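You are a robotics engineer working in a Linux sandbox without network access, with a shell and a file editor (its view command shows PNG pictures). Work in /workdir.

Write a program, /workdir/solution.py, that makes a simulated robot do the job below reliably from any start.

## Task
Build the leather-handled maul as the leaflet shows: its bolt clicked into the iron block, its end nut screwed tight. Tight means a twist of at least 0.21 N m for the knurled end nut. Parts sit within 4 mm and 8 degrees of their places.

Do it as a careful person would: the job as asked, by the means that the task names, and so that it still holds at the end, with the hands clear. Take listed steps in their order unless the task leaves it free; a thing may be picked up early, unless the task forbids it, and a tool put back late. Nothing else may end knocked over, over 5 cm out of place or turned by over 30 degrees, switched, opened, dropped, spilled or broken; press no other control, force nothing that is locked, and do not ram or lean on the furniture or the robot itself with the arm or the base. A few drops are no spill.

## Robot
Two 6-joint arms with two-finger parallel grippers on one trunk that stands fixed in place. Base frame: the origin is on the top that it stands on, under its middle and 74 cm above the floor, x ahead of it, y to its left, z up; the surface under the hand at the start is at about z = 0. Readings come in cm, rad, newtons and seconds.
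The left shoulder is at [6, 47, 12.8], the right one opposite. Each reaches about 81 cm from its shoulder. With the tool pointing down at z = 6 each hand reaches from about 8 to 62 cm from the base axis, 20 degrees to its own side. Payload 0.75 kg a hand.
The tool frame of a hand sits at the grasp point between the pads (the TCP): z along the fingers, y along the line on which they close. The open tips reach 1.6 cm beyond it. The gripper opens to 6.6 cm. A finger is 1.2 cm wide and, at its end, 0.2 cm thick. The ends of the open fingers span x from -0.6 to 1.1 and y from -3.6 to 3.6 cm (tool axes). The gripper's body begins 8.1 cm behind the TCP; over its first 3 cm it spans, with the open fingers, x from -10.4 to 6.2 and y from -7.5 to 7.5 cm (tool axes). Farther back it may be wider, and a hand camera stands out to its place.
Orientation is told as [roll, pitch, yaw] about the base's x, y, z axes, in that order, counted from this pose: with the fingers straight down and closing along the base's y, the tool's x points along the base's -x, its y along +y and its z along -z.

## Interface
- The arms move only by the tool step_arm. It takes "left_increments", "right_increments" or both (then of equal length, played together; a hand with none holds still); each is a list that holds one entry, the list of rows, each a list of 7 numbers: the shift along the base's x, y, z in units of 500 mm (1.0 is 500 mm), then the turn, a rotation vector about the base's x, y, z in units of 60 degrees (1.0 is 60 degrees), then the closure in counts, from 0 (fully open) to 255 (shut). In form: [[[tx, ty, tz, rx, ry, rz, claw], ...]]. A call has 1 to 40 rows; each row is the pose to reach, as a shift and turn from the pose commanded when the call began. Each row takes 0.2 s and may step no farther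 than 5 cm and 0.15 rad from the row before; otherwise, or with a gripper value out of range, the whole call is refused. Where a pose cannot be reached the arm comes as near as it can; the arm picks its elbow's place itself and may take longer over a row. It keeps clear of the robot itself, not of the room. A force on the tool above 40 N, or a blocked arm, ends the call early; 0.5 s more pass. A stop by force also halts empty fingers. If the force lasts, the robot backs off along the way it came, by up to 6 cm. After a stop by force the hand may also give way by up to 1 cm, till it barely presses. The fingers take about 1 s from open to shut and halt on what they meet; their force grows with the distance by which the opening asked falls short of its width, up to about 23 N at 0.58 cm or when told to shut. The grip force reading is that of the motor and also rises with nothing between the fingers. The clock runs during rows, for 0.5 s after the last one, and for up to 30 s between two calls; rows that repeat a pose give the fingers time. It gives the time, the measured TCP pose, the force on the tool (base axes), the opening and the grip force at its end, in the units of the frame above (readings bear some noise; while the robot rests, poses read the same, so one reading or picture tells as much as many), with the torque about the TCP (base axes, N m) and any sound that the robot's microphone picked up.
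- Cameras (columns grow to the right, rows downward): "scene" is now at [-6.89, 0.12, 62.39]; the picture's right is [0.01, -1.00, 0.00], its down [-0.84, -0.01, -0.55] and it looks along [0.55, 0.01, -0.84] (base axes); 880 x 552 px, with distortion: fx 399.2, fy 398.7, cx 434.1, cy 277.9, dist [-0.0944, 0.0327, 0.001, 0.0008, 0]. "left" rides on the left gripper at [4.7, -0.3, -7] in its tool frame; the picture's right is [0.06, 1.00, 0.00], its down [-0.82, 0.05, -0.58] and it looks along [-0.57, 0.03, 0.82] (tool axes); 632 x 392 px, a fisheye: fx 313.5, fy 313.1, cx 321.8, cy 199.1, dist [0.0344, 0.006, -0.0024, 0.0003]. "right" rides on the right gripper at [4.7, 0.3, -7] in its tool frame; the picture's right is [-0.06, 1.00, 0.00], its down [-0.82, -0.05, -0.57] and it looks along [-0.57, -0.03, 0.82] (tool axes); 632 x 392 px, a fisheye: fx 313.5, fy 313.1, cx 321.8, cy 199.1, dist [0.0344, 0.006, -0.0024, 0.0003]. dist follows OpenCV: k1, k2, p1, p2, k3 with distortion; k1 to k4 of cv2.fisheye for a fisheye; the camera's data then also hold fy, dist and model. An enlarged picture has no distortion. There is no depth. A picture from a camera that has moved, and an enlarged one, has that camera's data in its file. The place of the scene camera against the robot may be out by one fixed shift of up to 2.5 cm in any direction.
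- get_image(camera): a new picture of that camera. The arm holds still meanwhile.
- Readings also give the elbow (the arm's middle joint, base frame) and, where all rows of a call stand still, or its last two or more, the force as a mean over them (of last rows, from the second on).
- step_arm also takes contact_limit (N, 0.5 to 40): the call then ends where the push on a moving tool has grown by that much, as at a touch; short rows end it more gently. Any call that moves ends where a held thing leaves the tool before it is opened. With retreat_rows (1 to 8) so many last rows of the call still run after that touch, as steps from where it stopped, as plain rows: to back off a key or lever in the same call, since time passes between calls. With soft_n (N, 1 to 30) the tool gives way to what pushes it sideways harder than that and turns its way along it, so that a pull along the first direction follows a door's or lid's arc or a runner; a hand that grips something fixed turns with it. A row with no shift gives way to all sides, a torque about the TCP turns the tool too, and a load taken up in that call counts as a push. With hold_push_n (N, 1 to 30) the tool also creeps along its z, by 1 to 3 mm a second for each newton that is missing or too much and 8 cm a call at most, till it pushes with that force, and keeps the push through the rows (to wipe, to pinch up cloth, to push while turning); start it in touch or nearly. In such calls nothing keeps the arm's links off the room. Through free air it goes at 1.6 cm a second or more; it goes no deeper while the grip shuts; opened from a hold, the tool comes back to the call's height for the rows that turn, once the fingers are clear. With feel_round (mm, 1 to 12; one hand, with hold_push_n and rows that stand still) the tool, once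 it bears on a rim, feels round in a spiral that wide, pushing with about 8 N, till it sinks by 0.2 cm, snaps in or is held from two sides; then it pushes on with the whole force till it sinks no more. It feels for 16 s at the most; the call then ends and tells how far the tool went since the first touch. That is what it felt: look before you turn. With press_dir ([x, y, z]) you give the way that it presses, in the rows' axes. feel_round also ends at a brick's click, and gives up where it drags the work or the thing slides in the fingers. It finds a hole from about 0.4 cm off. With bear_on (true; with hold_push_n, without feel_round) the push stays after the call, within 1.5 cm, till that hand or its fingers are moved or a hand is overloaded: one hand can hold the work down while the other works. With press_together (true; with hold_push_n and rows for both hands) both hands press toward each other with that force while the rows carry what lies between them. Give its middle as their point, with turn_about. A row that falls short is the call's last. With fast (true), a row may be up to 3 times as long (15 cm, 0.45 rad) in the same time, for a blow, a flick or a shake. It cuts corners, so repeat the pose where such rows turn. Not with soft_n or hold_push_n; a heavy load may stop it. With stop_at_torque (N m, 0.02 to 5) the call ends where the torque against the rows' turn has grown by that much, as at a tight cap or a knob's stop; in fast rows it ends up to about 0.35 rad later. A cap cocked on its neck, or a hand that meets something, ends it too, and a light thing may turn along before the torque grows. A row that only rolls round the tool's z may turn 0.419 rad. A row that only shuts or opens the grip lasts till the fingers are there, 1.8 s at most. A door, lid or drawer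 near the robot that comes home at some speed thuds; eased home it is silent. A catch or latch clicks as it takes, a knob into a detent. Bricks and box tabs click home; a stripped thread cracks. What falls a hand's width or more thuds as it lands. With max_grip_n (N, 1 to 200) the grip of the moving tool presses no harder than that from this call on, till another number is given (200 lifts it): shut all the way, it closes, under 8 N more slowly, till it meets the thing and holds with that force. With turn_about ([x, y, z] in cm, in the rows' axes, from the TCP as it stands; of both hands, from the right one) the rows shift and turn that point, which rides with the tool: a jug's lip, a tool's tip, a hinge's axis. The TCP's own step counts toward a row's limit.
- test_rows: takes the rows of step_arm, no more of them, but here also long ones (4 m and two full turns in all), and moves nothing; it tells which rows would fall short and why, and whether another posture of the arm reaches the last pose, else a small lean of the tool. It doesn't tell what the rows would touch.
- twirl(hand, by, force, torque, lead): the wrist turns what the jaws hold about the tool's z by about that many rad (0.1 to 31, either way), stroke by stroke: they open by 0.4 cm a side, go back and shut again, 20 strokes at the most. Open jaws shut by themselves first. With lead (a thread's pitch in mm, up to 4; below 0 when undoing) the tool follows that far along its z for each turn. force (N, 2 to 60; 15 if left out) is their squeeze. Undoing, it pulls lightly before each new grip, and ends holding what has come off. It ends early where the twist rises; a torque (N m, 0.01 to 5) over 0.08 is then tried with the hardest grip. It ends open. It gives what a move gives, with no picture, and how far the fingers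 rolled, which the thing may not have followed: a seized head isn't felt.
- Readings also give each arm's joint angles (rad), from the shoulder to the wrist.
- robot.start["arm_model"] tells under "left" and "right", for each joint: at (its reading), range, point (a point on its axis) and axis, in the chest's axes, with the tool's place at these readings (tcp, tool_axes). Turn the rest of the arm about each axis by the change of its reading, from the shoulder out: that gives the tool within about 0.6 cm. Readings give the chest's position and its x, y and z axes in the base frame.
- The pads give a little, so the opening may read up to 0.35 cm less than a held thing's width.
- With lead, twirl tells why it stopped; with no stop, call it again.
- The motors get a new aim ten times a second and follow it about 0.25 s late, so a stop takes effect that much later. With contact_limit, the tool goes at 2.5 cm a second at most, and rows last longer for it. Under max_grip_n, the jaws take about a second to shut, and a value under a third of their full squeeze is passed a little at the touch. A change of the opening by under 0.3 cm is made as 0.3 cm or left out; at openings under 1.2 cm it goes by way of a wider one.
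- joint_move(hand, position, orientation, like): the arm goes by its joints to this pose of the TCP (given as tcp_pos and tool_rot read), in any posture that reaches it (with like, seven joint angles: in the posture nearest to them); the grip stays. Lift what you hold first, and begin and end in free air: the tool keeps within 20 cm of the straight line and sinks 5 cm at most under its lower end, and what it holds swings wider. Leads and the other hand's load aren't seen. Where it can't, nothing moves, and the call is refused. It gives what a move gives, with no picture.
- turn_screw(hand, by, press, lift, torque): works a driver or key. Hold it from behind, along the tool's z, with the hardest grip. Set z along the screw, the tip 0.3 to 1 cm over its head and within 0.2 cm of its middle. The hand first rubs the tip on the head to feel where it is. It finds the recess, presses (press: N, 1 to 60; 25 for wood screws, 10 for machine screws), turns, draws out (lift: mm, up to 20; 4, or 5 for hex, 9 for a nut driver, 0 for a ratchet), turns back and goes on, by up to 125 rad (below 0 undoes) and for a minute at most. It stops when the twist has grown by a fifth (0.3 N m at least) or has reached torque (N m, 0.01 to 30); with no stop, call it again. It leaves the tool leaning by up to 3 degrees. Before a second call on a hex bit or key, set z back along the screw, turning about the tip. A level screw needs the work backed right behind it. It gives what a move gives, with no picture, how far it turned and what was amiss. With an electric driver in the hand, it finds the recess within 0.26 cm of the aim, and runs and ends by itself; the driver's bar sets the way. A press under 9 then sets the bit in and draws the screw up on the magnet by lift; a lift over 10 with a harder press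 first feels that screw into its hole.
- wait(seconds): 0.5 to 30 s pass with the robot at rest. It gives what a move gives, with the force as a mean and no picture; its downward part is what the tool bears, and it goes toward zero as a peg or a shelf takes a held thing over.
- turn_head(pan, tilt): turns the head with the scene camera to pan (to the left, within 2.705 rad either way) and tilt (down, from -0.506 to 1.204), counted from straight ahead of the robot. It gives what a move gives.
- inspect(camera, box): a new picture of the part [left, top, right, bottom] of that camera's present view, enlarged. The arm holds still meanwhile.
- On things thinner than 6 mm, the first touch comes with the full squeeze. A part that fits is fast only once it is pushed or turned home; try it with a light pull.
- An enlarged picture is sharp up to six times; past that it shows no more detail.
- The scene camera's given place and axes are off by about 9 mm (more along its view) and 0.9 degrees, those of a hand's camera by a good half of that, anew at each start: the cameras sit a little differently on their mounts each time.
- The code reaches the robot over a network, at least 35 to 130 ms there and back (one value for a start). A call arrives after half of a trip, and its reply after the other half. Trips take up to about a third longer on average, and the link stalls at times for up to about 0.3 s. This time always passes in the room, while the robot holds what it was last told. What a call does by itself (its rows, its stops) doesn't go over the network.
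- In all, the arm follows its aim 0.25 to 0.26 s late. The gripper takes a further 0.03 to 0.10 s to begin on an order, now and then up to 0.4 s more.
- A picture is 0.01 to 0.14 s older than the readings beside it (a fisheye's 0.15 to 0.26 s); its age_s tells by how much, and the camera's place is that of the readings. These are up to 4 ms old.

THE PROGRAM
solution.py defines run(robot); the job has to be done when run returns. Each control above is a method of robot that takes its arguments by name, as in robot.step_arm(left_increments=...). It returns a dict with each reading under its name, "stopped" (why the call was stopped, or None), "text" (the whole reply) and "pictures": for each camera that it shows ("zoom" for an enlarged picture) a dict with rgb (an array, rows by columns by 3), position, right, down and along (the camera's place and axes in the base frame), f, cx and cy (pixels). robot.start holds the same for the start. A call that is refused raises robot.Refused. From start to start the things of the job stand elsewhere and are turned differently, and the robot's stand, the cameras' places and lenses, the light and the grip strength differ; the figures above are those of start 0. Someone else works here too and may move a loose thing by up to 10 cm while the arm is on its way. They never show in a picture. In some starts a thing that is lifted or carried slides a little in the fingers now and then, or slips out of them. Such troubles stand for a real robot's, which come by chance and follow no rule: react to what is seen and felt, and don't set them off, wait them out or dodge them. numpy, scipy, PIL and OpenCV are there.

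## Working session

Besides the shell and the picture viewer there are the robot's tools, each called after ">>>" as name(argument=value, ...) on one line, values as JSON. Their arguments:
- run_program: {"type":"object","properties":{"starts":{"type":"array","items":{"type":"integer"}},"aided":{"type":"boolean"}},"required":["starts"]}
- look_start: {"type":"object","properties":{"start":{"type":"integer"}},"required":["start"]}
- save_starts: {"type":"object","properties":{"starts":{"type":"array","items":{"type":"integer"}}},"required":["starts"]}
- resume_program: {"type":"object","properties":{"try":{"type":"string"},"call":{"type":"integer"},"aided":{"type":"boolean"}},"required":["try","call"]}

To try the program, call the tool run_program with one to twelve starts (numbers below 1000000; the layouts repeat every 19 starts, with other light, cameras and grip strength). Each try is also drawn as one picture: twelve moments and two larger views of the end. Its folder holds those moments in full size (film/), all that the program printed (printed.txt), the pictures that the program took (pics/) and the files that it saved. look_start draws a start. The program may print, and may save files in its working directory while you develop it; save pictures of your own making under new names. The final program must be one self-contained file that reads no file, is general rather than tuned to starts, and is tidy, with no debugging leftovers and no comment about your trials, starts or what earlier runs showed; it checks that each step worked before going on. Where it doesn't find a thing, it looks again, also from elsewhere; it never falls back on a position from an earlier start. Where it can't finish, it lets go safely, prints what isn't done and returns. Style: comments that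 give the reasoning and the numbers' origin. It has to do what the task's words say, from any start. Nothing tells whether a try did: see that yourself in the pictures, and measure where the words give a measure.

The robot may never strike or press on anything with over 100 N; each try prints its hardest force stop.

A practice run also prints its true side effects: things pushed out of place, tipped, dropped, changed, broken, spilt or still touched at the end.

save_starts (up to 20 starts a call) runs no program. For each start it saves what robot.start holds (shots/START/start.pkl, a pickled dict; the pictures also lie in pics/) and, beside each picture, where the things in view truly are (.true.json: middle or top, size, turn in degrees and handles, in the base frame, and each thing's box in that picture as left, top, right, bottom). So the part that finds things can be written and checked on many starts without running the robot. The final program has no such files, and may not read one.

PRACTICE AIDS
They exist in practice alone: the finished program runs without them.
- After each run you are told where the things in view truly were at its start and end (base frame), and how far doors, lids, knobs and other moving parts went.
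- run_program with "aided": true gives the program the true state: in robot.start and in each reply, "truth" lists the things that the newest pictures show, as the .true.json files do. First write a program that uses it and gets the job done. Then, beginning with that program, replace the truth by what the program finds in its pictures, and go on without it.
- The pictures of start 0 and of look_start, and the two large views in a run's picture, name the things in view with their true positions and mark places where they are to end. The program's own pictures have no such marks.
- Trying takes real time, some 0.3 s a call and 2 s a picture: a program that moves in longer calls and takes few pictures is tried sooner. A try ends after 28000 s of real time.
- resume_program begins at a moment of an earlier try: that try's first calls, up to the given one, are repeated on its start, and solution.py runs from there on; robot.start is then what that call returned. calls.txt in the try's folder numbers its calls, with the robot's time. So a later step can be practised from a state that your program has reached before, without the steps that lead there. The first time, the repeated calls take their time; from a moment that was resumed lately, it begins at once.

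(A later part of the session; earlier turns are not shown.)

```bash
cd /workdir; cat src/30_vision* src/40_arm*
```

```text
# -------------------------------------------------------------------- vision


def camera_pose(picture):
    return frame(picture['position'], np.array([picture['right'], picture['down'], picture['along']]).T)


class View:
    """A picture with its lens, taken from `pose` (the pose it came with, if none)."""

    def __init__(self, picture, pose=None):
        self.rgb = np.asarray(picture['rgb'])
        self.focal = np.array([picture['f'], picture.get('fy', picture['f'])])
        self.centre = np.array([picture['cx'], picture['cy']])
        self.lens = picture.get('model')
        self.distortion = np.array(picture.get('dist', []), float)
        self.pose = camera_pose(picture) if pose is None else pose
        self.smoothed = {}

    @property
    def eye(self):
        return self.pose[:3, 3]

    def project(self, points):
        local = (np.asarray(points, float) - self.eye) @ self.pose[:3, :3]
        if self.lens == 'fisheye':
            off_axis = np.maximum(np.hypot(local[..., 0], local[..., 1]), 1e-9)
            angle = np.arctan2(off_axis, local[..., 2])
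            bent = angle * np.polyval([*self.distortion[::-1], 1], angle ** 2)
            flat = local[..., :2] * (bent / off_axis)[..., None]
        else:
            flat = local[..., :2] / np.maximum(local[..., 2:], 1e-3)
            if len(self.distortion):
                k1, k2, p1, p2, k3 = self.distortion
                x, y = flat[..., 0], flat[..., 1]
                r2 = np.minimum(x * x + y * y, 4.0)  # the polynomial holds only within the picture
                gain = np.polyval([k3, k2, k1, 1], r2)
                flat = np.stack([x * gain + 2 * p1 * x * y + p2 * (r2 + 2 * x * x),
                                 y * gain + 2 * p2 * x * y + p1 * (r2 + 2 * y * y)], -1)
        return flat * self.focal + self.centre

    def inside(self, pixels, margin=3):
        size = np.array(self.rgb.shape[1::-1])
        return ((pixels > margin) & (pixels < size - 1 - margin)).all(-1)

    def reduced(self, share):
        """A smaller copy of an enlarged view."""
        cx, cy = (self.centre + 0.5) * share - 0.5
        rgb = cv2.resize(self.rgb, None, fx=share, fy=share, interpolation=cv2.INTER_AREA)
        return View({'rgb': rgb, 'f': self.focal[0] * share, 'fy': self.focal[1] * share, 'cx': cx, 'cy': cy}, self.pose)

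    def smooth(self, blur):
        """The blurred logarithm of the picture: an edge is as strong in shade as in light."""
        if blur not in self.smoothed:
            self.smoothed[blur] = cv2.GaussianBlur(np.log(self.rgb.astype(np.float32) + 25), (0, 0), blur)
        return self.smoothed[blur]


def sample(image, pixels):
    """The image at an array of pixel places (rows, columns, 2)."""
    return cv2.remap(image, np.asarray(pixels, np.float32), None, cv2.INTER_LINEAR,
                     borderMode=cv2.BORDER_REPLICATE)


EDGE_STEP = 0.12  # a step in log brightness that counts as half an edge; well above the grain


class Outline:
    """The edges of a shape as a view should show them, a point every few pixels."""

    def __init__(self, view, shape, pose, spacing, solids=(), border=3):
        eye = apply(np.linalg.inv(pose), view.eye)
        pixel = np.linalg.norm(eye) / view.focal[0]
        points, tangents = shape.edges(eye, spacing * pixel)
        points, tangents = apply(pose, points), tangents @ pose[:3, :3].T
        shown = view.inside(view.project(points), border) & ~hidden_by(solids, view.eye, points)
        self.view, self.points = view, points[shown]
        self.pixels = view.project(self.points)
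        along = (view.project(self.points + 1e-3 * tangents[shown]) - self.pixels) / 1e-3
        self.lengths = np.linalg.norm(along, axis=1) * spacing * pixel ** 2  # cm across the sight
        self.along = unit(along + 1e-9)
        self.across = self.along[:, ::-1] * (1, -1)

    def sensitivity(self, about):
        """Pixels that each point moves across its edge for a shift and a turn of the shape."""
        shift = np.stack([((self.view.project(self.points + 1e-3 * axis) - self.pixels) * self.across).sum(1)
                          for axis in np.eye(3)], 1) / 1e-3
        return np.c_[shift, np.cross(self.points - about, shift)]

    def edges_near(self, reach):
        """Offsets (pixels) and strengths (0 to 1) of the picture's edges across each point."""
        blur = 1.0 if reach < 6 else 1.5
        half = int(np.ceil(2 * reach / blur)) + 2
        offsets = np.arange(-half, half + 1) * blur / 2
        line = self.pixels[:, None] + offsets[:, None] * self.across[:, None]
        values = sum(sample(self.view.smooth(blur), line + k * blur * self.along[:, None])
                     for k in (-1.5, 0, 1.5)) / 3
        slope = 2.5 * np.linalg.norm(values[:, 2:] - values[:, :-2], axis=2)  # 2.5: a step's peak = its height
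        before, here, after = slope[:, :-2], slope[:, 1:-1], slope[:, 2:]
        vertex = np.clip(0.5 * (before - after) / np.minimum(before - 2 * here + after, -1e-9), -0.5, 0.5)
        peak = (here > before) & (here >= after)
        return offsets[2:-2] + vertex * blur / 2, peak * here ** 2 / (here ** 2 + EDGE_STEP ** 2)


def edge_tensor(view, blur):
    """Squares and product of the picture's slopes along its rows and columns."""
    gx, gy = (cv2.Sobel(view.smooth(blur), cv2.CV_32F, *order, scale=2.5 * blur / 8) for order in ((1, 0), (0, 1)))
    return np.dstack([(gx * gx).sum(2), (gx * gy).sum(2), (gy * gy).sum(2)])


def agreement(tensor, across):
    """0 to 1: how clearly there is an edge, and one that runs the expected way."""
    right = (tensor[..., 0] * across[..., 0] ** 2 + 2 * tensor[..., 1] * across[..., 0] * across[..., 1]
             + tensor[..., 2] * across[..., 1] ** 2)
    wrong = tensor[..., 0] + tensor[..., 2] - right
    return right / (right + 6 * wrong + EDGE_STEP ** 2)


def search(view, shape, pose, reach, depth=0.0, solids=(), count=3):
    """The few best matches for the pose, shifted by up to `reach` across the sight and `depth` along it."""
    outline = Outline(view, shape, pose, 9, solids)
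    if len(outline.points) < 8:
        return [pose]
    sight = outline.points.mean(0) - view.eye
    distance = np.linalg.norm(sight)
    right = unit(np.cross(view.pose[:3, 1], sight))
    plane = np.array([right, np.cross(sight, right) / distance])
    pixel = distance / view.focal[0]
    blur = max(2.0, round(reach / pixel / 30, 1))  # a wide search goes in coarser steps
    steps = np.arange(-reach, reach + 1e-6, 0.9 * blur * pixel)
    grid = np.stack(np.meshgrid(steps, steps), -1).reshape(-1, 2)
    grid = grid[np.hypot(*grid.T) <= reach] @ plane
    spread = np.sqrt(outline.pixels.var(0).sum())
    layers = min(10, int(depth / distance * spread / blur))  # from one to the next the outline grows by the blur
    tensor, thin = edge_tensor(view, blur), slice(None, None, len(outline.points) // 100 + 1)
    shifts, scores = [], []
    for farther in np.arange(-layers, layers + 1) * depth / max(layers, 1):
        shifts.append(grid + (grid + sight) * farther / distance)
        pixels = view.project(outline.points[thin] + shifts[-1][:, None])
        scores.append((agreement(sample(tensor, pixels), outline.across[thin]) * view.inside(pixels)).mean(1))
    shifts, scores, across = np.vstack(shifts), np.concatenate(scores), np.tile(grid, (len(scores), 1))
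    poses, best = [], scores.max()
    while len(poses) < count and scores.max() > 0.6 * best:
        poses.append(moved(pose, shifts[scores.argmax()]))
        scores[np.linalg.norm(across - across[scores.argmax()], axis=1) < 3 * blur * pixel] = -1
    return poses or [pose]


class Fit:
    """The pose at which a shape's edges lie on the picture's.

    `slack` is how far the given pose may be out (a shift and a turn: six
    numbers, or a covariance). `support` is the share of the edges that the
    picture bears out, `evidence` their length beyond the third that may be
    chance, and `covariance` what remains uncertain.
    """

    def __init__(self, view, shape, pose, slack, solids=(), reaches=(8, 4, 2.5)):
        prior = np.linalg.inv(np.diag(np.square(slack)) if np.ndim(slack) == 1 else slack)
        self.pose, self.support, self.evidence, self.covariance = pose, 0.0, 0.0, np.linalg.inv(prior)
        for reach in reaches:
            outline = Outline(view, shape, self.pose, 4, solids)
            if len(outline.points) < 8:
                self.support = self.evidence = 0.0
                return
            offsets, strengths = outline.edges_near(reach)
            sensitivity = outline.sensitivity(self.pose[:3, 3])
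            pull, step = prior @ difference(self.pose, pose), np.zeros(6)
            for width in np.repeat([reach / 2.5, reach / 3.5], 4):
                # Each point leans on the edges near it; one with none near counts for nothing.
                weights = strengths * np.exp(-0.5 * ((offsets - (sensitivity @ step)[:, None]) / width) ** 2)
                total = weights.sum(1)
                target = (weights * offsets).sum(1) / (total + 1e-9)
                weighted = sensitivity.T * total / (total + 0.25) / (6 * width ** 2)  # 6: neighbours err together
                information = weighted @ sensitivity + prior
                step = np.linalg.solve(information, weighted @ target + pull)
            left = offsets - (sensitivity @ step)[:, None]
            borne_out = (strengths * np.exp(-0.5 * (left / max(width, 1.0)) ** 2)).max(1)
            self.support, self.evidence = borne_out.mean(), (borne_out - 0.3) @ outline.lengths
            self.pose, self.covariance = moved(self.pose, step[:3], step[3:]), np.linalg.inv(information)


def find(view, shape, pose, slack, reach, depth=0.0, solids=(), reaches=(8, 4, 2.5)):
    """The best fit from a search round the pose. After a wide search it may lie on the wrong one of
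    two close edges, so a weak fit is followed by a fine search."""
    fits = [Fit(view, shape, start, slack, solids, reaches) for start in search(view, shape, pose, reach, depth, solids)]
    best = max(fits, key=lambda fit: fit.support)
    if 0.25 < best.support < 0.6 and reach > 0.5:
        fits += [Fit(view, shape, start, slack, solids, reaches[1:])
                 for start in search(view, shape, best.pose, 0.35, min(depth, 1.0), solids)]
    return max(fits, key=lambda fit: fit.support)


# ---------------------------------------------------------------------- arms

JOINTS = [0, 1, 3, 4, 5, 6]  # the third of the seven readings is no joint
FULL_OPENING = 6.6
# Friction leaves each joint this far behind its command (rad), as read after moves both ways.
FRICTION_LAG = np.array([2.5, 11.0, 8.0, 3.0, 2.5, 3.0]) * 1e-3
STIFFNESS = np.array([130.0, 265, 227, 65, 140, 15])  # N m/rad: the force readings against the joints' give
WRIST_FRICTION = 0.04  # N m: what the last joint's torque reads when it turns freely
SAG = 0.3e-3  # rad by which a joint sinks for each cm that the hand's weight stands out from it
FINGER_END = np.array([0.4, 0.0, 1.575])  # midway between the fingertips, tool axes
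TIP_CORNER = np.array([0.887, 0.0, 1.575])  # the tips' corner on the camera's side: the lowest of a leaning hand


class Trouble(Exception):
    """A step didn't work out."""


def finger_corner(opening, side, back, camera_side, outer):
    """A point on a finger's long edge, `back` from its tip; the tapers are measured in pictures."""
    x = TIP_CORNER[0] + 0.204 * back if camera_side else -0.088 - 0.362 * back
    y = opening / 2 + (0.205 + 0.42 * back if outer else 0.1 * back)
    return x, side * y, TIP_CORNER[2] - back


def finger_corners(opening, side, backs):
    return np.array([finger_corner(opening, side, back, camera_side, outer)
                     for back in backs for camera_side in (0, 1) for outer in (0, 1)])


def finger_edges(opening):
    """The three edges of each finger that the hand's camera sees against the room."""
    ends = (((0, 0, 0), (4.5, 0, 0)), ((0, 0, 0), (0, 1, 0)), ((0, 1, 1), (4, 1, 1)))
    return Lines([[finger_corner(opening, side, *end) for end in pair] for side in (1, -1) for pair in ends])


def hand_balls(opening):
    """Balls (x, y, z, radius) that fill the hand: fingers, rail, camera, housing and wrist."""
    fingers = np.vstack([finger_corners(opening, side, (0, 1.5, 3, 5, 7)) for side in (1, -1)])
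    rail = [(x, y, -8.5, 1.7) for x in (-1.2, 1.2) for y in (-6.2, -3.1, 0, 3.1, 6.2)]
    body = [(4.95, 0, -8.3, 1.35), (-9.2, 0, -10.9, 3.0), (-4.5, 0, -10.5, 2.0),
            (0, 0, -13, 3.2), (0, 0, -17, 3.2), (0, 0, -20, 3.8)]
    return np.vstack([np.c_[fingers, np.zeros(len(fingers))], rail, body])


class Arm:
    """One arm: where its hand truly is, and how to bring it somewhere.

    The joint readings are off by constant angles, `offsets`; poses given to
    or by an arm are true ones, joint angles are those that it reads.
    """

    def __init__(self, robot, side, arms):
        self.robot, self.side, self.arms = robot, side, arms
        start = robot.start
        model = start['arm_model'][side]
        chest = frame(start['chest position'], np.array(start['chest axes']).T)
        self.axes = unit(np.array(model['axis'])[JOINTS]) @ chest[:3, :3].T
        self.points = apply(chest, np.array(model['point'])[JOINTS])
        self.shoulder = self.points[1]
        self.twists = np.zeros((6, 4, 4))
        self.twists[:, :3, :3] = [np.cross(np.eye(3), axis) for axis in self.axes]
        self.twists[:, :3, 3] = np.cross(self.points, self.axes)
        self.home = np.array(model['at'])[JOINTS]
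        self.home_pose = chest @ frame(model['tcp'], np.array(model['tool_axes']).T)
        self.limits = np.array(model['range'])[JOINTS].T + [[0.04], [-0.04]]
        self.offsets = np.zeros(6)
        self.read(start)
        self.command = self.joints.copy()
        self.bias = np.zeros(6)  # where the joints rest against their command, friction and sag apart
        self.lag = FRICTION_LAG
        self.anchored, self.mounted = False, False
        self.heard = []
        self.claw = 0.0
        self.strain = np.zeros(6)  # how far the command lies beyond the joints so as to push
        self.load = np.empty((0, 4))  # balls that fill what the hand holds, tool axes
        self.wide = View(start['pictures'][side])
        read_axes = Rotation.from_euler('xyz', start[side + '_tool_rot']).as_matrix() @ FINGERS_DOWN
        self.mount = np.linalg.inv(frame(start[side + '_tcp_pos'], read_axes)) @ self.wide.pose

    def read(self, reply):
        self.joints = np.array(reply[self.side + '_joint angles'])[JOINTS]
        self.opening = reply[self.side + '_finger_gap']
        self.force = np.array(reply[self.side + '_wrist_force'])
        self.torque = np.array(reply[self.side + '_ft_torque'])

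    # -- kinematics

    def links(self, angles):
        """How each link has moved from its home pose, for one or many sets of true angles."""
        change = (angles - self.home)[..., None, None]
        links = np.eye(4) + np.sin(change) * self.twists + (1 - np.cos(change)) * (self.twists @ self.twists)
        for j in range(1, 6):
            links[..., j, :, :] = links[..., j - 1, :, :] @ links[..., j, :, :]
        return links

    def pose_at(self, joints):
        return self.links(joints + self.offsets)[..., 5, :, :] @ self.home_pose

    @property
    def pose(self):
        return self.pose_at(self.joints)

    def jacobian(self, joints, point):
        links = self.links(joints + self.offsets)
        axes = np.einsum('jab,jb->ja', links[:, :3, :3], self.axes)
        points = np.einsum('jab,jb->ja', links[:, :3, :3], self.points) + links[:, :3, 3]
        return np.vstack([np.cross(axes, point - points).T, axes.T])

    def bearing(self, place):
        return np.arctan2(place[1] - self.shoulder[1], place[0] - self.shoulder[0])

    def solve(self, pose, near=None):
        """Joint readings for a pose, or None. The wrist always bends the same way, and never
        by under 0.2 rad: when it is straight, a small move swings two joints round."""
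        joints = np.array(self.home if near is None else near, float)
        weight = np.array([1, 1, 1, 20, 20, 20.0])  # a turn counts by the hand's length
        for _ in range(80):
            here = self.pose_at(joints)
            error = weight * difference(here, pose)
            if np.abs(error).max() < 2e-3:
                break
            jacobian = weight[:, None] * self.jacobian(joints, here[:3, 3])
            step = np.linalg.solve(jacobian.T @ jacobian + 0.3 * np.eye(6), jacobian.T @ error)
            joints += step * min(1, 0.4 / np.abs(step).max())
        else:
            return None
        if joints[4] < 0:
            joints[3:] = (joints + self.offsets)[3:] * (1, -1, 1) + (np.pi, 0, np.pi) - self.offsets[3:]
        joints = wrap(joints)
        inside = (joints > self.limits[0]).all() and (joints < self.limits[1]).all()
        return joints if inside and joints[4] > 0.2 and joints[2] < 2.95 else None

    def line(self, end, start=None, about=None):
        """Joint readings along a straight move of the TCP, or of a point that rides with it."""
        path = [self.joints if start is None else start]
        begin = self.pose_at(path[0])
        about = begin[:3, 3] if about is None else about
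        turn = difference(begin, end)[3:]
        shift = apply(end @ np.linalg.inv(begin), about) - about
        count = int(max(np.linalg.norm(shift) / 1.5, np.linalg.norm(turn) / 0.06)) + 1
        for share in np.arange(1, count + 1) / count:
            joints = self.solve(moved(begin, share * shift, share * turn, about), path[-1])
            if joints is None or np.abs(joints - path[-1]).max() > 0.5:
                return None
            path.append(joints)

    def balls(self, joints, opening=None):
        """Balls that fill the forearm, the hand and its load, for many sets of joint readings."""
        links = self.links(np.atleast_2d(joints) + self.offsets)
        forearm = np.linspace(self.points[2], self.points[4], 7)[:-1]
        hand = np.vstack([hand_balls(self.opening if opening is None else opening), self.load])
        groups = (links[:, 2], forearm), (links[:, 5], apply(self.home_pose, hand[:, :3]))
        centres = np.concatenate([np.einsum('nab,kb->nka', link[:, :3, :3], points) + link[:, None, :3, 3]
                                  for link, points in groups], 1)
        return centres, np.r_[np.full(len(forearm), 4.0), hand[:, 3]]

    def fingers(self, margin):
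        """The fingers as solids that hide things from a camera."""
        return [(apply(self.pose, finger_corners(self.opening, side, (0, 7))), margin) for side in (1, -1)]

    # -- motion

    def follow(self, path, speed=3.0, opening=None, touching=False, push=(0, 0, 0), **options):
        """Runs along joint readings at `speed` cm a row, easing in and out; gives the reply.

        Each joint is commanded its friction lag beyond where it is to go, so
        that it gets there. What then remains is taken as the arm's sag, unless
        the hand is `touching` something. `push` is a force for the fingertips to end with.
        """
        if opening is not None:
            self.claw = float(np.clip(255 * (1 - opening / FULL_OPENING), 0, 255))
        poses = self.pose_at(path)
        steps = np.array([difference(a, b) for a, b in zip(poses, poses[1:])])
        # A row's limits are 5 cm and 0.15 rad; 1.3 is the peak speed of the easing over the mean.
        cost = np.max([np.linalg.norm(steps[:, :3], axis=1) / speed, np.linalg.norm(steps[:, 3:], axis=1) / 0.11,
                       np.abs(np.diff(path, axis=0)).max(1) / 0.16], axis=0)
        marks = np.r_[0, np.cumsum(cost + 1e-9)]
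        time = np.linspace(0, 1, int(1.3 * marks[-1]) + 2)[1:]
        eased = (time - 0.3 * np.sin(2 * np.pi * time) / (2 * np.pi)) * marks[-1]
        aims = np.array([np.interp(eased, marks, column) for column in path.T]).T
        # A command that merely lies lower would also push sideways; this one pushes just as asked.
        strain = push @ self.jacobian(path[-1], apply(poses[-1], FINGER_END))[:3] / 100 / STIFFNESS
        sags = [self.sag(path[0]), self.sag(path[-1])]
        place, way, commands = self.joints, np.zeros(6), [self.command - self.strain]
        for aim, share in zip(aims, eased / marks[-1]):
            moves = np.abs(aim - place) > 3e-4
            way, place = np.where(moves, np.sign(aim - place), way), np.where(moves, aim, place)
            middle = place - self.bias - (1 - share) * sags[0] - share * sags[1]
            kept = np.clip(commands[-1], middle - self.lag, middle + self.lag)
            commands.append(np.where(moves, middle + way * self.lag, kept))
        # Two rows at rest let the arm arrive; a sideways push builds up slowly, over five more.
        slow = 5 * bool(np.any(push[:2]))
        commands = commands[1:] + commands[-1:] * (2 + slow)
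        shares = np.interp(np.arange(len(commands)), [-1, 2 + slow], [0, 1])[:, None]
        commands, self.strain = list(commands + shares * strain + (1 - shares) * self.strain), strain
        for first in range(0, len(commands), 40):
            reply = self.send(commands[first:first + 40], **options)
            if reply['stopped']:
                return reply
        note('    moved', self.side[0], 'miss', (self.joints - path[-1]) * 1e3, 'way', way, difference(poses[-1], self.pose)[:3], 'F', self.force)
        if not touching:
            # A fast move ends anywhere in the friction's play, so it teaches less.
            miss = (self.joints - path[-1]) * np.abs(way) * (0.5 if speed < 2 else 0.2)
            self.bias = self.bias + miss
            self.lag = np.clip(self.lag - 0.4 * way * miss, 0.6 * FRICTION_LAG, 1.7 * FRICTION_LAG)
        return reply

    def sag(self, joints):
        return -SAG * self.jacobian(joints, apply(self.pose_at(joints), (-1.5, 0, -11.5)))[2]

    def anchor(self):
        """Makes the command known. Rows count from it, and at the start or after a stop it can only
        be guessed; joint_move sets it outright. Needs free air."""
        command = self.joints - self.sag(self.joints)
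        pose = self.pose_at(command - self.offsets)
        angles = Rotation.from_matrix(pose[:3, :3] @ FINGERS_DOWN).as_euler('xyz')
        try:
            reply = self.robot.joint_move(hand=self.side, position=pose[:3, 3].tolist(), orientation=angles.tolist(),
                                          like=np.insert(command, 2, 0).tolist())
        except self.robot.Refused:
            return
        self.command, self.bias, self.anchored = command, np.zeros(6), True
        self.heed(reply)

    def send(self, commands, **options):
        poses = self.pose_at(np.array([self.command, *commands]) - self.offsets)  # as the robot reckons them
        units = np.repeat([50.0, np.radians(60)], 3)
        rows = [[*map(float, difference(poses[0], pose) / units), self.claw] for pose in poses[1:]]
        try:
            reply = self.robot.step_arm(**{self.side + '_increments': [rows]}, **options)
        except self.robot.Refused as refusal:
            self.lose_command()
            raise Trouble(str(refusal))
        self.command = commands[-1]
        self.heed(reply)
        return reply

    def heed(self, reply):
        for arm in self.arms.values():
            arm.read(reply)
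        if reply.get('heard'):
            self.heard.append(reply['heard'])
        if not reply['stopped'] and 'out of reach' in reply['text']:
            reply['stopped'] = 'the %s arm fell short' % self.side
        if reply['stopped']:
            self.lose_command()

    def lose_command(self):
        """A call that stopped or fell short leaves the command about where the arm rests."""
        self.command, self.anchored, self.strain = self.joints - self.bias - self.sag(self.joints), False, np.zeros(6)

    def grip(self, opening):
        self.claw = float(np.clip(255 * (1 - opening / FULL_OPENING), 0, 255))
        return self.send([self.command] * 2)

    # -- the hand's camera

    def look(self, points, margin):
        """An enlarged view of the points and `margin` cm around them."""
        self.wide.pose = self.pose @ self.mount
        pixels = self.wide.project(points)
        size = np.array(self.wide.rgb.shape[1::-1])
        if not self.wide.inside(pixels.mean(0), -20):
            raise Trouble('the %s camera does not face what it is to look at' % self.side)
        pad = margin * self.wide.focal[0] / np.linalg.norm(np.mean(points, 0) - self.wide.eye)
        low, high = np.maximum(pixels.min(0) - pad, 0), np.minimum(pixels.max(0) + pad, size)
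        half = np.clip((high - low).max() / 2, size[0] / 12, size[1] / 2 - 1)  # sharp up to six times
        middle = np.clip((low + high) / 2, half, size - half)
        box = [int(v) for v in (*(middle - half), *(middle + half))]
        return View(self.robot.inspect(camera=self.side, box=box)['pictures']['zoom'], self.wide.pose)

    def find_mount(self, picture):
        """Places the camera on the hand by the fingers in its picture."""
        fit = find(View(picture, self.mount), finger_edges(self.opening), np.eye(4),
                   [0.4] * 3 + [0.008] * 3, reach=1.4, depth=2.5, reaches=(10, 6, 4, 2.5))
        note('mount', self.side, fit.support, fit.pose[:3, 3])
        if fit.support > 0.7:
            self.mount, self.mounted = np.linalg.inv(fit.pose) @ self.mount, True
```

```bash
cd /workdir; cat src/50_parts* src/55_survey*
```

```text
# --------------------------------------------------------------------- parts
# Sizes as measured in enlarged pictures; each frame sits in the middle of the underside.

TRAY_FLOOR = 0.4
TRAY_RIM = 1.7
BOSS_TOP, SOCKET_FLOOR = 3.5, 2.2
BOLT_LENGTH, BOLT_RADIUS, HEAD_HEIGHT = 20.5, 0.5, 1.3
BOLT_TOP = SOCKET_FLOOR + BOLT_LENGTH
STACK_FOOT = 3.6  # the first plate's underside
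PITCH, LEAD_IN = 0.15, 0.2  # of the thread, and how far the nut slips on before that takes
TIGHT = 0.21  # N m


def disc(radius, bottom, top):
    return Turned([(0, bottom), (radius, bottom), (radius, top), (0, top)])


def shaft(bottom, top=BOLT_LENGTH):
    """The bolt between two heights. Its last 2.7 cm are threaded, which makes it a little thinner."""
    thread = BOLT_LENGTH - 2.7
    profile = [(BOLT_RADIUS, z) for z in (bottom, min(top, thread)) if bottom < thread]
    if top > thread:
        profile += [(0.46, max(bottom, thread)), (0.46, top - 0.2), (0.48, top - 0.12), (0.38, top), (0, top)]
    return Turned(profile)


IRON = Turned([(0, 0), (5.9, 0), (6.2, 0.3), (6.2, 1.9), (5.9, SOCKET_FLOOR), (0, SOCKET_FLOOR)])
BOSS = disc(1.8, SOCKET_FLOOR, BOSS_TOP)
SOCKET_FLATS = 1.76
HEAD = Prism(1.7, HEAD_HEIGHT)
BOLT_FOOT = Turned([(0, 0), (0.92, 0), (0.92, HEAD_HEIGHT), (BOLT_RADIUS, HEAD_HEIGHT), (BOLT_RADIUS, 7)])
WHOLE_BOLT = Group(BOLT_FOOT, shaft(BOLT_FOOT.height))
CUP = Turned([(0, 0), (1.4, 0), (1.4, 1.3), (1.1, 1.3), (1.1, 1.29)])


class Kind:
    """A kind of part: its shape, its colour, and how a hand takes it.

    `colour` is red over green, green over blue, and green over a tray's, on
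    the circle `face` (radius, height) of its top.
    `hold` is the height of the fingertips' lowest corner over its underside.
    `tilts` are the leans of the hand (degrees), the best first. The bolt has
    to pass in front of the hand, and clears its housing from 55 degrees on;
    flat parts allow no such lean, or the hand's camera would meet the tray.
    """

    def __init__(self, name, shape, colour, face, hold, tilts, reversible=False, radius=None, height=None, bare=None):
        self.name, self.shape, self.colour, self.face = name, shape, colour, face
        self.hold, self.tilts = hold, np.radians(tilts)
        self.radius = shape.radius if radius is None else radius
        self.height = shape.height if height is None else height
        self.bare = shape if bare is None else bare  # as it looks out of its holder
        self.reversible = reversible  # the same either way up
        self.opening = min(FULL_OPENING, 2 * self.radius + 1.8)  # of the fingers that go round it


BRASS = 1.47, 2.05, 1.0
RING = tube(1.7, 1.6, 0.04, grooves=(0.4, 0.8, 1.2))
BLOCK = Kind('iron block', Group(IRON, BOSS), (0.94, 0.95, 1.0), (4.5, 2.2), 0, [],
             radius=6.2, height=BOSS_TOP, bare=IRON)
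BOLT = Kind('bolt', Group(CUP, shaft(HEAD_HEIGHT, 6)), (1.03, 0.99, 1.0), (1.25, 1.3), 2.3, [55],
            radius=BOLT_RADIUS, height=BOLT_LENGTH, bare=BOLT_FOOT)
PLATE = Kind('end plate', tube(2.6, 0.9, 0.1), BRASS, (1.8, 0.9), 0.15, [47, 38, 30], True)
CORE = Kind('core weight', tube(1.55, 5.4, 0.2), (1.19, 1.02, 1.2), (1.0, 5.4), 2.0, [55], True)
NYLON = Kind('nylon head', tube(2.8, 5.6, 0.2, bore=1.6), (1.07, 1.08, 2.9), (2.1, 5.6), 2.0, [55], True)
FERRULE = Kind('ferrule', bored([(2.2, 0), (2.2, 0.6), (1.7, 1.5)]), (1.1, 1.03, 1.35), (1.2, 1.5), 0.12, [45, 38, 30])
TAN = Kind('tan ring', RING, (1.39, 1.77, 1.7), (1.2, 1.6), 0.35, [45, 38, 30], True)
BLACK = Kind('black ring', RING, (1.18, 1.05, 0.48), (1.2, 1.6), 0.35, [45, 38, 30], True)
RED = Kind('red ring', RING, (3.5, 1.1, 0.46), (1.2, 1.6), 0.35, [45, 38, 30], True)
POMMEL = Kind('pommel', bored([(1.7, 0), (2, 0.4), (2, 1.2), (1.9, 1.3)]), BRASS, (1.3, 1.3), 0.35, [45, 38, 30])
NUT = Kind('end nut', Turned([(0.5, 0.07), (0.5, 0.06), (0.56, 0), (1.45, 0), (1.45, 1.6), (0, 1.9)]), BRASS, (1.2, 1.6),
           0.4, [45, 38, 30])

# The leaflet's steps 3 to 13, from the block up.
STACK = [PLATE, CORE, NYLON, PLATE, FERRULE, TAN, BLACK, RED, BLACK, TAN, POMMEL]
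KINDS = [BLOCK, BOLT, *STACK, NUT]


class Thing:
    """A part where it was last seen. One that is not `standing` as it was laid out may lie any way."""

    def __init__(self, kind, pose, standing=True):
        self.kind, self.pose, self.standing = kind, pose, standing
        self.shape = kind.shape if standing else kind.bare
        self.floor = pose[2, 3]  # the height of what it stands on

    @property
    def place(self):
        return self.pose[:3, 3]

    @property
    def middle(self):
        return apply(self.pose, self.kind.bare.height / 2 * UP)

    def pillars(self):
        """Upright cylinders (middle, radius, top) that hold it."""
        radius, height = self.kind.radius, self.kind.height
        if self.standing:
            return [(self.place[:2], radius, self.place[2] + height)]
        axis = apply(self.pose, np.outer(np.linspace(0, height, int(height / 2) + 2), UP))
        return [(point[:2], radius, point[2] + radius * np.sin(lean_of(self.pose))) for point in axis]

    def overlaps(self, other):
        apart = np.linalg.norm((self.middle - other.middle)[:2])
        return apart < max(self.kind.radius, 1.4) + max(other.kind.radius, 1.4) - 0.3

    def points(self):
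        """Corners of a box round its lowest 6 cm, to aim a camera at."""
        r, h = max(self.kind.radius, 1.4), min(self.kind.height, 6)
        return apply(self.pose, [(x, y, z) for x, y in ((r, 0), (0, r), (-r, 0), (0, -r)) for z in (0, h)])

    def reversed(self):
        """The same part, its other end taken for the underside."""
        return Thing(self.kind, self.pose @ frame(self.kind.height * UP, FINGERS_DOWN), False)

    def grasp(self, heading, tilt):
        """The tool's pose for taking it; the heading and the lean are in the part's own frame.

        The jaws close in toward their tips, so they touch a little beyond
        the part's axis; that is where the tips' corner goes.
        """
        axes, hold = hand_axes(heading, tilt), self.kind.hold * UP
        if self.kind is BOLT:  # a hand that leans more holds it higher, to keep its camera off the table
            hold += 4 * (tilt - BOLT.tilts[0]) * UP
        ahead = (0.1 + 0.07 * self.kind.radius) * np.array([np.cos(heading), np.sin(heading), 0])
        grasp = self.pose @ frame(hold + ahead - axes @ TIP_CORNER, axes)
        if self.standing:
            return grasp
        # What rolls comes to rest against a rim, so the tips stay over that if they can.
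        lowest = max(min(TRAY_RIM + 0.1, apply(self.pose, hold)[2] - 0.3), apply(self.pose, self.shape.corners())[:, 2].min() + 0.12)
        tips = np.vstack([finger_corners(2 * self.kind.radius, side, [0]) for side in (1, -1)])
        return moved(grasp, max(0, lowest - apply(grasp, tips)[:, 2].min()) * UP)


class Maul(Thing):
    """The block and what is on it so far."""

    def __init__(self, pose):
        super().__init__(BLOCK, pose)
        self.parts = []  # the kind of each, and the height of its underside

    @property
    def top(self):
        """Of the stack on the bolt."""
        return max([STACK_FOOT] + [foot + kind.height for kind, foot in self.parts[1:]])

    def seat(self, kind):
        """The height of the next part's underside. The nylon head goes over the core, down to the same plate."""
        return SOCKET_FLOOR if kind is BOLT else self.parts[-1][1] if kind is NYLON else self.top

    def add(self, kind):
        self.parts.append((kind, self.seat(kind)))
        self.shape = Group(IRON, BOSS, *(kind.shape.raised(foot) for kind, foot in self.parts[1:4]))

    def post(self, level):
        """The shapes that stand on the axis from 5 cm under `level` up, in a frame at that level."""
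        shapes = [kind.shape.raised(foot - level) for kind, foot in self.parts[1:] if foot + kind.height > level - 5]
        return shapes + [shaft(max(level - 6, self.top) - SOCKET_FLOOR).raised(SOCKET_FLOOR - level)]

    def pillars(self):
        return [(self.place[:2], kind.radius, foot + kind.height) for kind, foot in [(BLOCK, 0), *self.parts]]

    def hides(self, eye, place):
        solids = [(disc(radius, 0, top).corners() + (*middle, 0), 1.0) for middle, radius, top in self.pillars()[1:]]
        return hidden_by(solids, eye, place[None])[0]


# -------------------------------------------------------------------- survey


def on_level(view, pixel, height):
    """Where the sight through a pixel of an enlarged picture meets a height."""
    sight = ((pixel - view.centre) / view.focal) @ view.pose[:3, :2].T + view.pose[:3, 2]
    return view.eye + sight * (height - view.eye[2]) / sight[..., 2:]


def colour_round(view, pose, radius, height):
    """The median colour on a circle about the pose's axis."""
    around = np.linspace(0, 2 * np.pi, 40, endpoint=False)
    circle = apply(pose, np.c_[radius * np.cos(around), radius * np.sin(around), 0 * around + height])
    return np.median(sample(view.rgb, view.project(circle)[None])[0], axis=0) + 1.0


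def ground_of(view, kind, pose):
    """The height of what a part stands on and the brightness that a tray would have there."""
    red, green, blue = colour_round(view, pose, max(kind.radius, 1.4) + 0.8, 0)
    wood = kind is BLOCK or red / blue > 1.4  # the wood is twice as red as blue, and 1.6 times as bright as a tray
    return (0.0, green / 1.6) if wood else (TRAY_FLOOR, green)


def colour_error(view, kind, pose):
    """How far the part's top is from its kind's colour; 1 is what light and cameras can do."""
    red, green, blue = colour_round(view, pose, *kind.face)
    seen = red / green, green / blue, green / ground_of(view, kind, pose)[1]
    return np.linalg.norm(np.log(np.divide(seen, kind.colour)) / (0.16, 0.25, 0.5))


def edge_maps(view, blur):
    """For each of twelve directions, how clearly an edge runs across it; with a wide blank border."""
    tensor = edge_tensor(view, blur)
    return np.array([np.pad(agreement(tensor, np.array([np.cos(a), np.sin(a)])), 160)
                     for a in np.arange(12) * np.pi / 12], np.float32)


def likely_places(view, maps, shape, count, pose=np.eye(4), level=TRAY_FLOOR, spacing=6):
    """Shifts of a pose to `level` at which the picture's edges suit the shape: (score, shift), the best first."""
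    rows, columns = view.rgb.shape[:2]
    scores, tile, pad = np.zeros((rows, columns), np.float32), 110, (maps.shape[1] - rows) // 2
    for top, left in np.mgrid[:rows:tile, :columns:tile].reshape(2, -1).T:  # within a tile the outline hardly changes
        area = scores[top:top + tile, left:left + tile]
        middle = np.array([left, top]) + np.array(area.shape[::-1]) // 2
        outline = Outline(view, shape, moved(pose, on_level(view, middle, level)), spacing, border=-pad)
        ways = np.round(np.arctan2(*outline.across.T[::-1]) / np.pi * len(maps)).astype(int) % len(maps)
        corners = np.clip(np.round(outline.pixels - middle), -pad, pad).astype(int) + (left + pad, top + pad)
        for way, (x, y) in zip(ways, corners):
            area += maps[way, y:y + area.shape[0], x:x + area.shape[1]] / len(ways)
    places = []
    while len(places) < count and scores.max() > 0.25:
        pixel = [int(v) for v in np.unravel_index(scores.argmax(), scores.shape)[::-1]]
        places.append((scores.max(), on_level(view, pixel, level)))
        cv2.circle(scores, pixel, 3 * spacing + 2, 0, -1)
    return places


def things_in(view, maul):
    """What looks like a standing part in an enlarged view from above: (score, thing), the best first."""
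    maps, found = edge_maps(view, 1.7), []
    kinds = list(dict.fromkeys(KINDS))
    for shape in dict.fromkeys(kind.shape for kind in kinds):
        alike = [kind for kind in kinds if kind.shape is shape]
        shape = maul.shape if maul and BLOCK in alike else shape
        for _, place in likely_places(view, maps, shape, 3 + 3 * len(alike)):
            fit = Fit(view, shape, frame(place), [1.5] * 3 + [0.01, 0.01, 1e-3],
                      reaches=(12, 8, 4, 2.5) if alike[0] is BLOCK else (4, 3, 2.5))
            error, kind = min(((colour_error(view, kind, fit.pose), kind) for kind in alike), key=lambda e: e[0])
            floor = ground_of(view, kind, fit.pose)[0]
            # How far off it is by its size, over how far by the table: the head's height is out by up to 5 %.
            scale = (view.eye[2] - fit.pose[2, 3]) / (view.eye[2] - floor)
            score = fit.support - 0.05 * error ** 2 - 0.05 * ((scale - 0.99) / 0.04) ** 2
            if score > 0.5 and view.inside(view.project(Thing(kind, fit.pose).points()), -25).all():
                found.append((score, scale, kind, on_level(view, view.project(fit.pose[:3, 3]), floor)))
    found.sort(key=lambda entry: -entry[0])
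    nearer = (1 - np.median([entry[1] for entry in found[:5]] + [1.0])) * np.array([1, 1, 0])
    return [(score, Thing(kind, frame(place + nearer * (view.eye - place)))) for score, _, kind, place in found]


def changes_in(view, earlier):
    """A picture, 0 to 1, of where a view from the head differs from an earlier one of the same spot."""
    pixels = np.moveaxis(np.mgrid[:view.rgb.shape[0], :view.rgb.shape[1]][::-1], 0, 2)
    before = sample(earlier.smooth(2.5), earlier.project(on_level(view, pixels, 0) + earlier.eye - view.eye))
    changed = np.abs(view.smooth(2.5) - before).max(2) > EDGE_STEP
    return cv2.GaussianBlur(changed.astype(np.float32), (0, 0), 6)


def ways_to_lie(kind):
    """Poses of a part with its middle at the origin and its axis in all directions, its ends 0.6 cm apart."""
    step = 0.6 / np.hypot(kind.bare.radius, kind.bare.height / 2)
    most = np.pi / 2 if kind.reversible else np.pi
    leans = np.radians([0, 80, 92, 104]) if kind is BOLT else np.linspace(0, most, int(most / step) + 2)
    return [frame(axes=rotation([lean * np.cos(yaw), lean * np.sin(yaw), 0])) @ frame(-kind.bare.height / 2 * UP)
            for lean in leans for yaw in np.linspace(0, 2 * np.pi, int(2 * np.pi * np.sin(lean) / step) + 1, endpoint=False)]


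def fallen_in(view, kind, allowed, solids=()):
    """A part that may lie any way in an enlarged view, with its middle where `allowed`: (merit, fit), the best first."""
    centre = kind.bare.height / 2 * UP
    alike = [other for other in KINDS if other.shape is kind.shape]

    def merit(fit):
        """The evidence, less for hanging in the air (a bigger thing looks so) or lying in the table."""
        lowest = apply(fit.pose, kind.bare.corners())[:, 2].min()
        if min(alike, key=lambda other: colour_error(view, other, fit.pose)) is not kind or not allowed(apply(fit.pose, centre)):
            return -np.inf
        evidence = fit.evidence
        if kind is BOLT:  # its head counts more, or any two long edges would do
            evidence += 4 * max(Fit(view, HEAD, fit.pose @ frame(axes=rotation(yaw * UP)), [0.1] * 6, solids, (4, 2.5)).evidence
                                for yaw in (0, 0.35, 0.7))
        return evidence - 2 * max(0, lowest - 0.9) - 4 * max(0, -0.4 - lowest)

    def spread_out(ranked, count, per_place):
        chosen = []
        for pose in ranked:
            near = [other for other in chosen if np.linalg.norm(apply(other, centre) - apply(pose, centre)) < 1.5]
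            if len(chosen) < count and len(near) < per_place and all(other[:3, 2] @ pose[:3, 2] < 0.96 for other in near):
                chosen.append(pose)
        return chosen

    ground = on_level(view, np.array(view.rgb.shape[1::-1]) / 2, 2.0)
    small = view.reduced(7 * np.linalg.norm(ground - view.eye) / view.focal[0])  # 7 pixels a cm
    maps, starts, found = edge_maps(small, 1.2), [], []
    for pose in ways_to_lie(kind):
        level = TRAY_FLOOR - apply(pose, kind.bare.corners())[:, 2].min()
        starts += [(score, moved(pose, place)) for score, place in likely_places(small, maps, kind.bare, 12, pose, level, 4)
                   if allowed(place)]
    poses = spread_out([pose for _, pose in sorted(starts, key=lambda start: -start[0])], 60, 12)
    for _ in range(3):  # shadows and highlights mislead the small copy, so the best fits are tried again a little turned
        fits = [Fit(view, kind.bare, start, [0.7] * 3 + [0.15] * 3, solids, (8, 5, 3, 2.5))
                for pose in poses for start in search(view, kind.bare, pose, 0.7, 0, solids, 2)]
        if kind is BOLT:  # its whole length tells it from a tray's rim, and head from tip
            fits = [Fit(view, WHOLE_BOLT, fit.pose, [0.3] * 3 + [0.05] * 3, solids) for fit in fits]
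        found = sorted(found + [(merit(fit), fit) for fit in fits], key=lambda entry: -entry[0])
        best = spread_out([fit.pose for _, fit in found], 4, 2)
        poses = [moved(pose, turn=turn * pose[:3, axis], about=apply(pose, centre))
                 for pose in best for axis in (0, 1) for turn in (0.15, -0.15)]
        if kind is BOLT and best:  # and its head may be anywhere along the line that was found
            poses += [best[0] @ frame(along * UP, way) for along in range(-10, 25) for way in (np.eye(3), FINGERS_DOWN)]
    return [(merit, fit) for merit, fit in found if merit > 0]


def seen_twice(kind, looks):
    """The best fit that shows in one place from two sides, as no drawing or reflection does; None if there is none.

    Each look is a list of (merit, fit, eye). The fit is moved to where the two sights cross.
    """
    best, most = None, 0.0
    for first, second in permutations(looks, 2):
        for (merit, fit, eye), (other_merit, other, other_eye) in product(first, second):
            middles = np.array([Thing(kind, each.pose, False).middle for each in (fit, other)])
            along = np.array([np.outer(sight, sight) for sight in unit(middles - (eye, other_eye))])
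            # A look is good to 2 mm across its sight; along it, the thinner the part the worse.
            weights = (np.eye(3) - along) / 0.2 ** 2 + along * (kind.radius / 0.7) ** 2
            misses = np.linalg.solve(weights.sum(0), np.einsum('nab,nb->a', weights, middles)) - middles
            misfit = np.einsum('na,nab,nb', misses, weights, misses)
            if merit >= other_merit and misfit < 12 and merit + other_merit - 0.1 * misfit > most:
                best, most = copy(fit), merit + other_merit - 0.1 * misfit
                best.pose = moved(fit.pose, misses[0])
    return best
```

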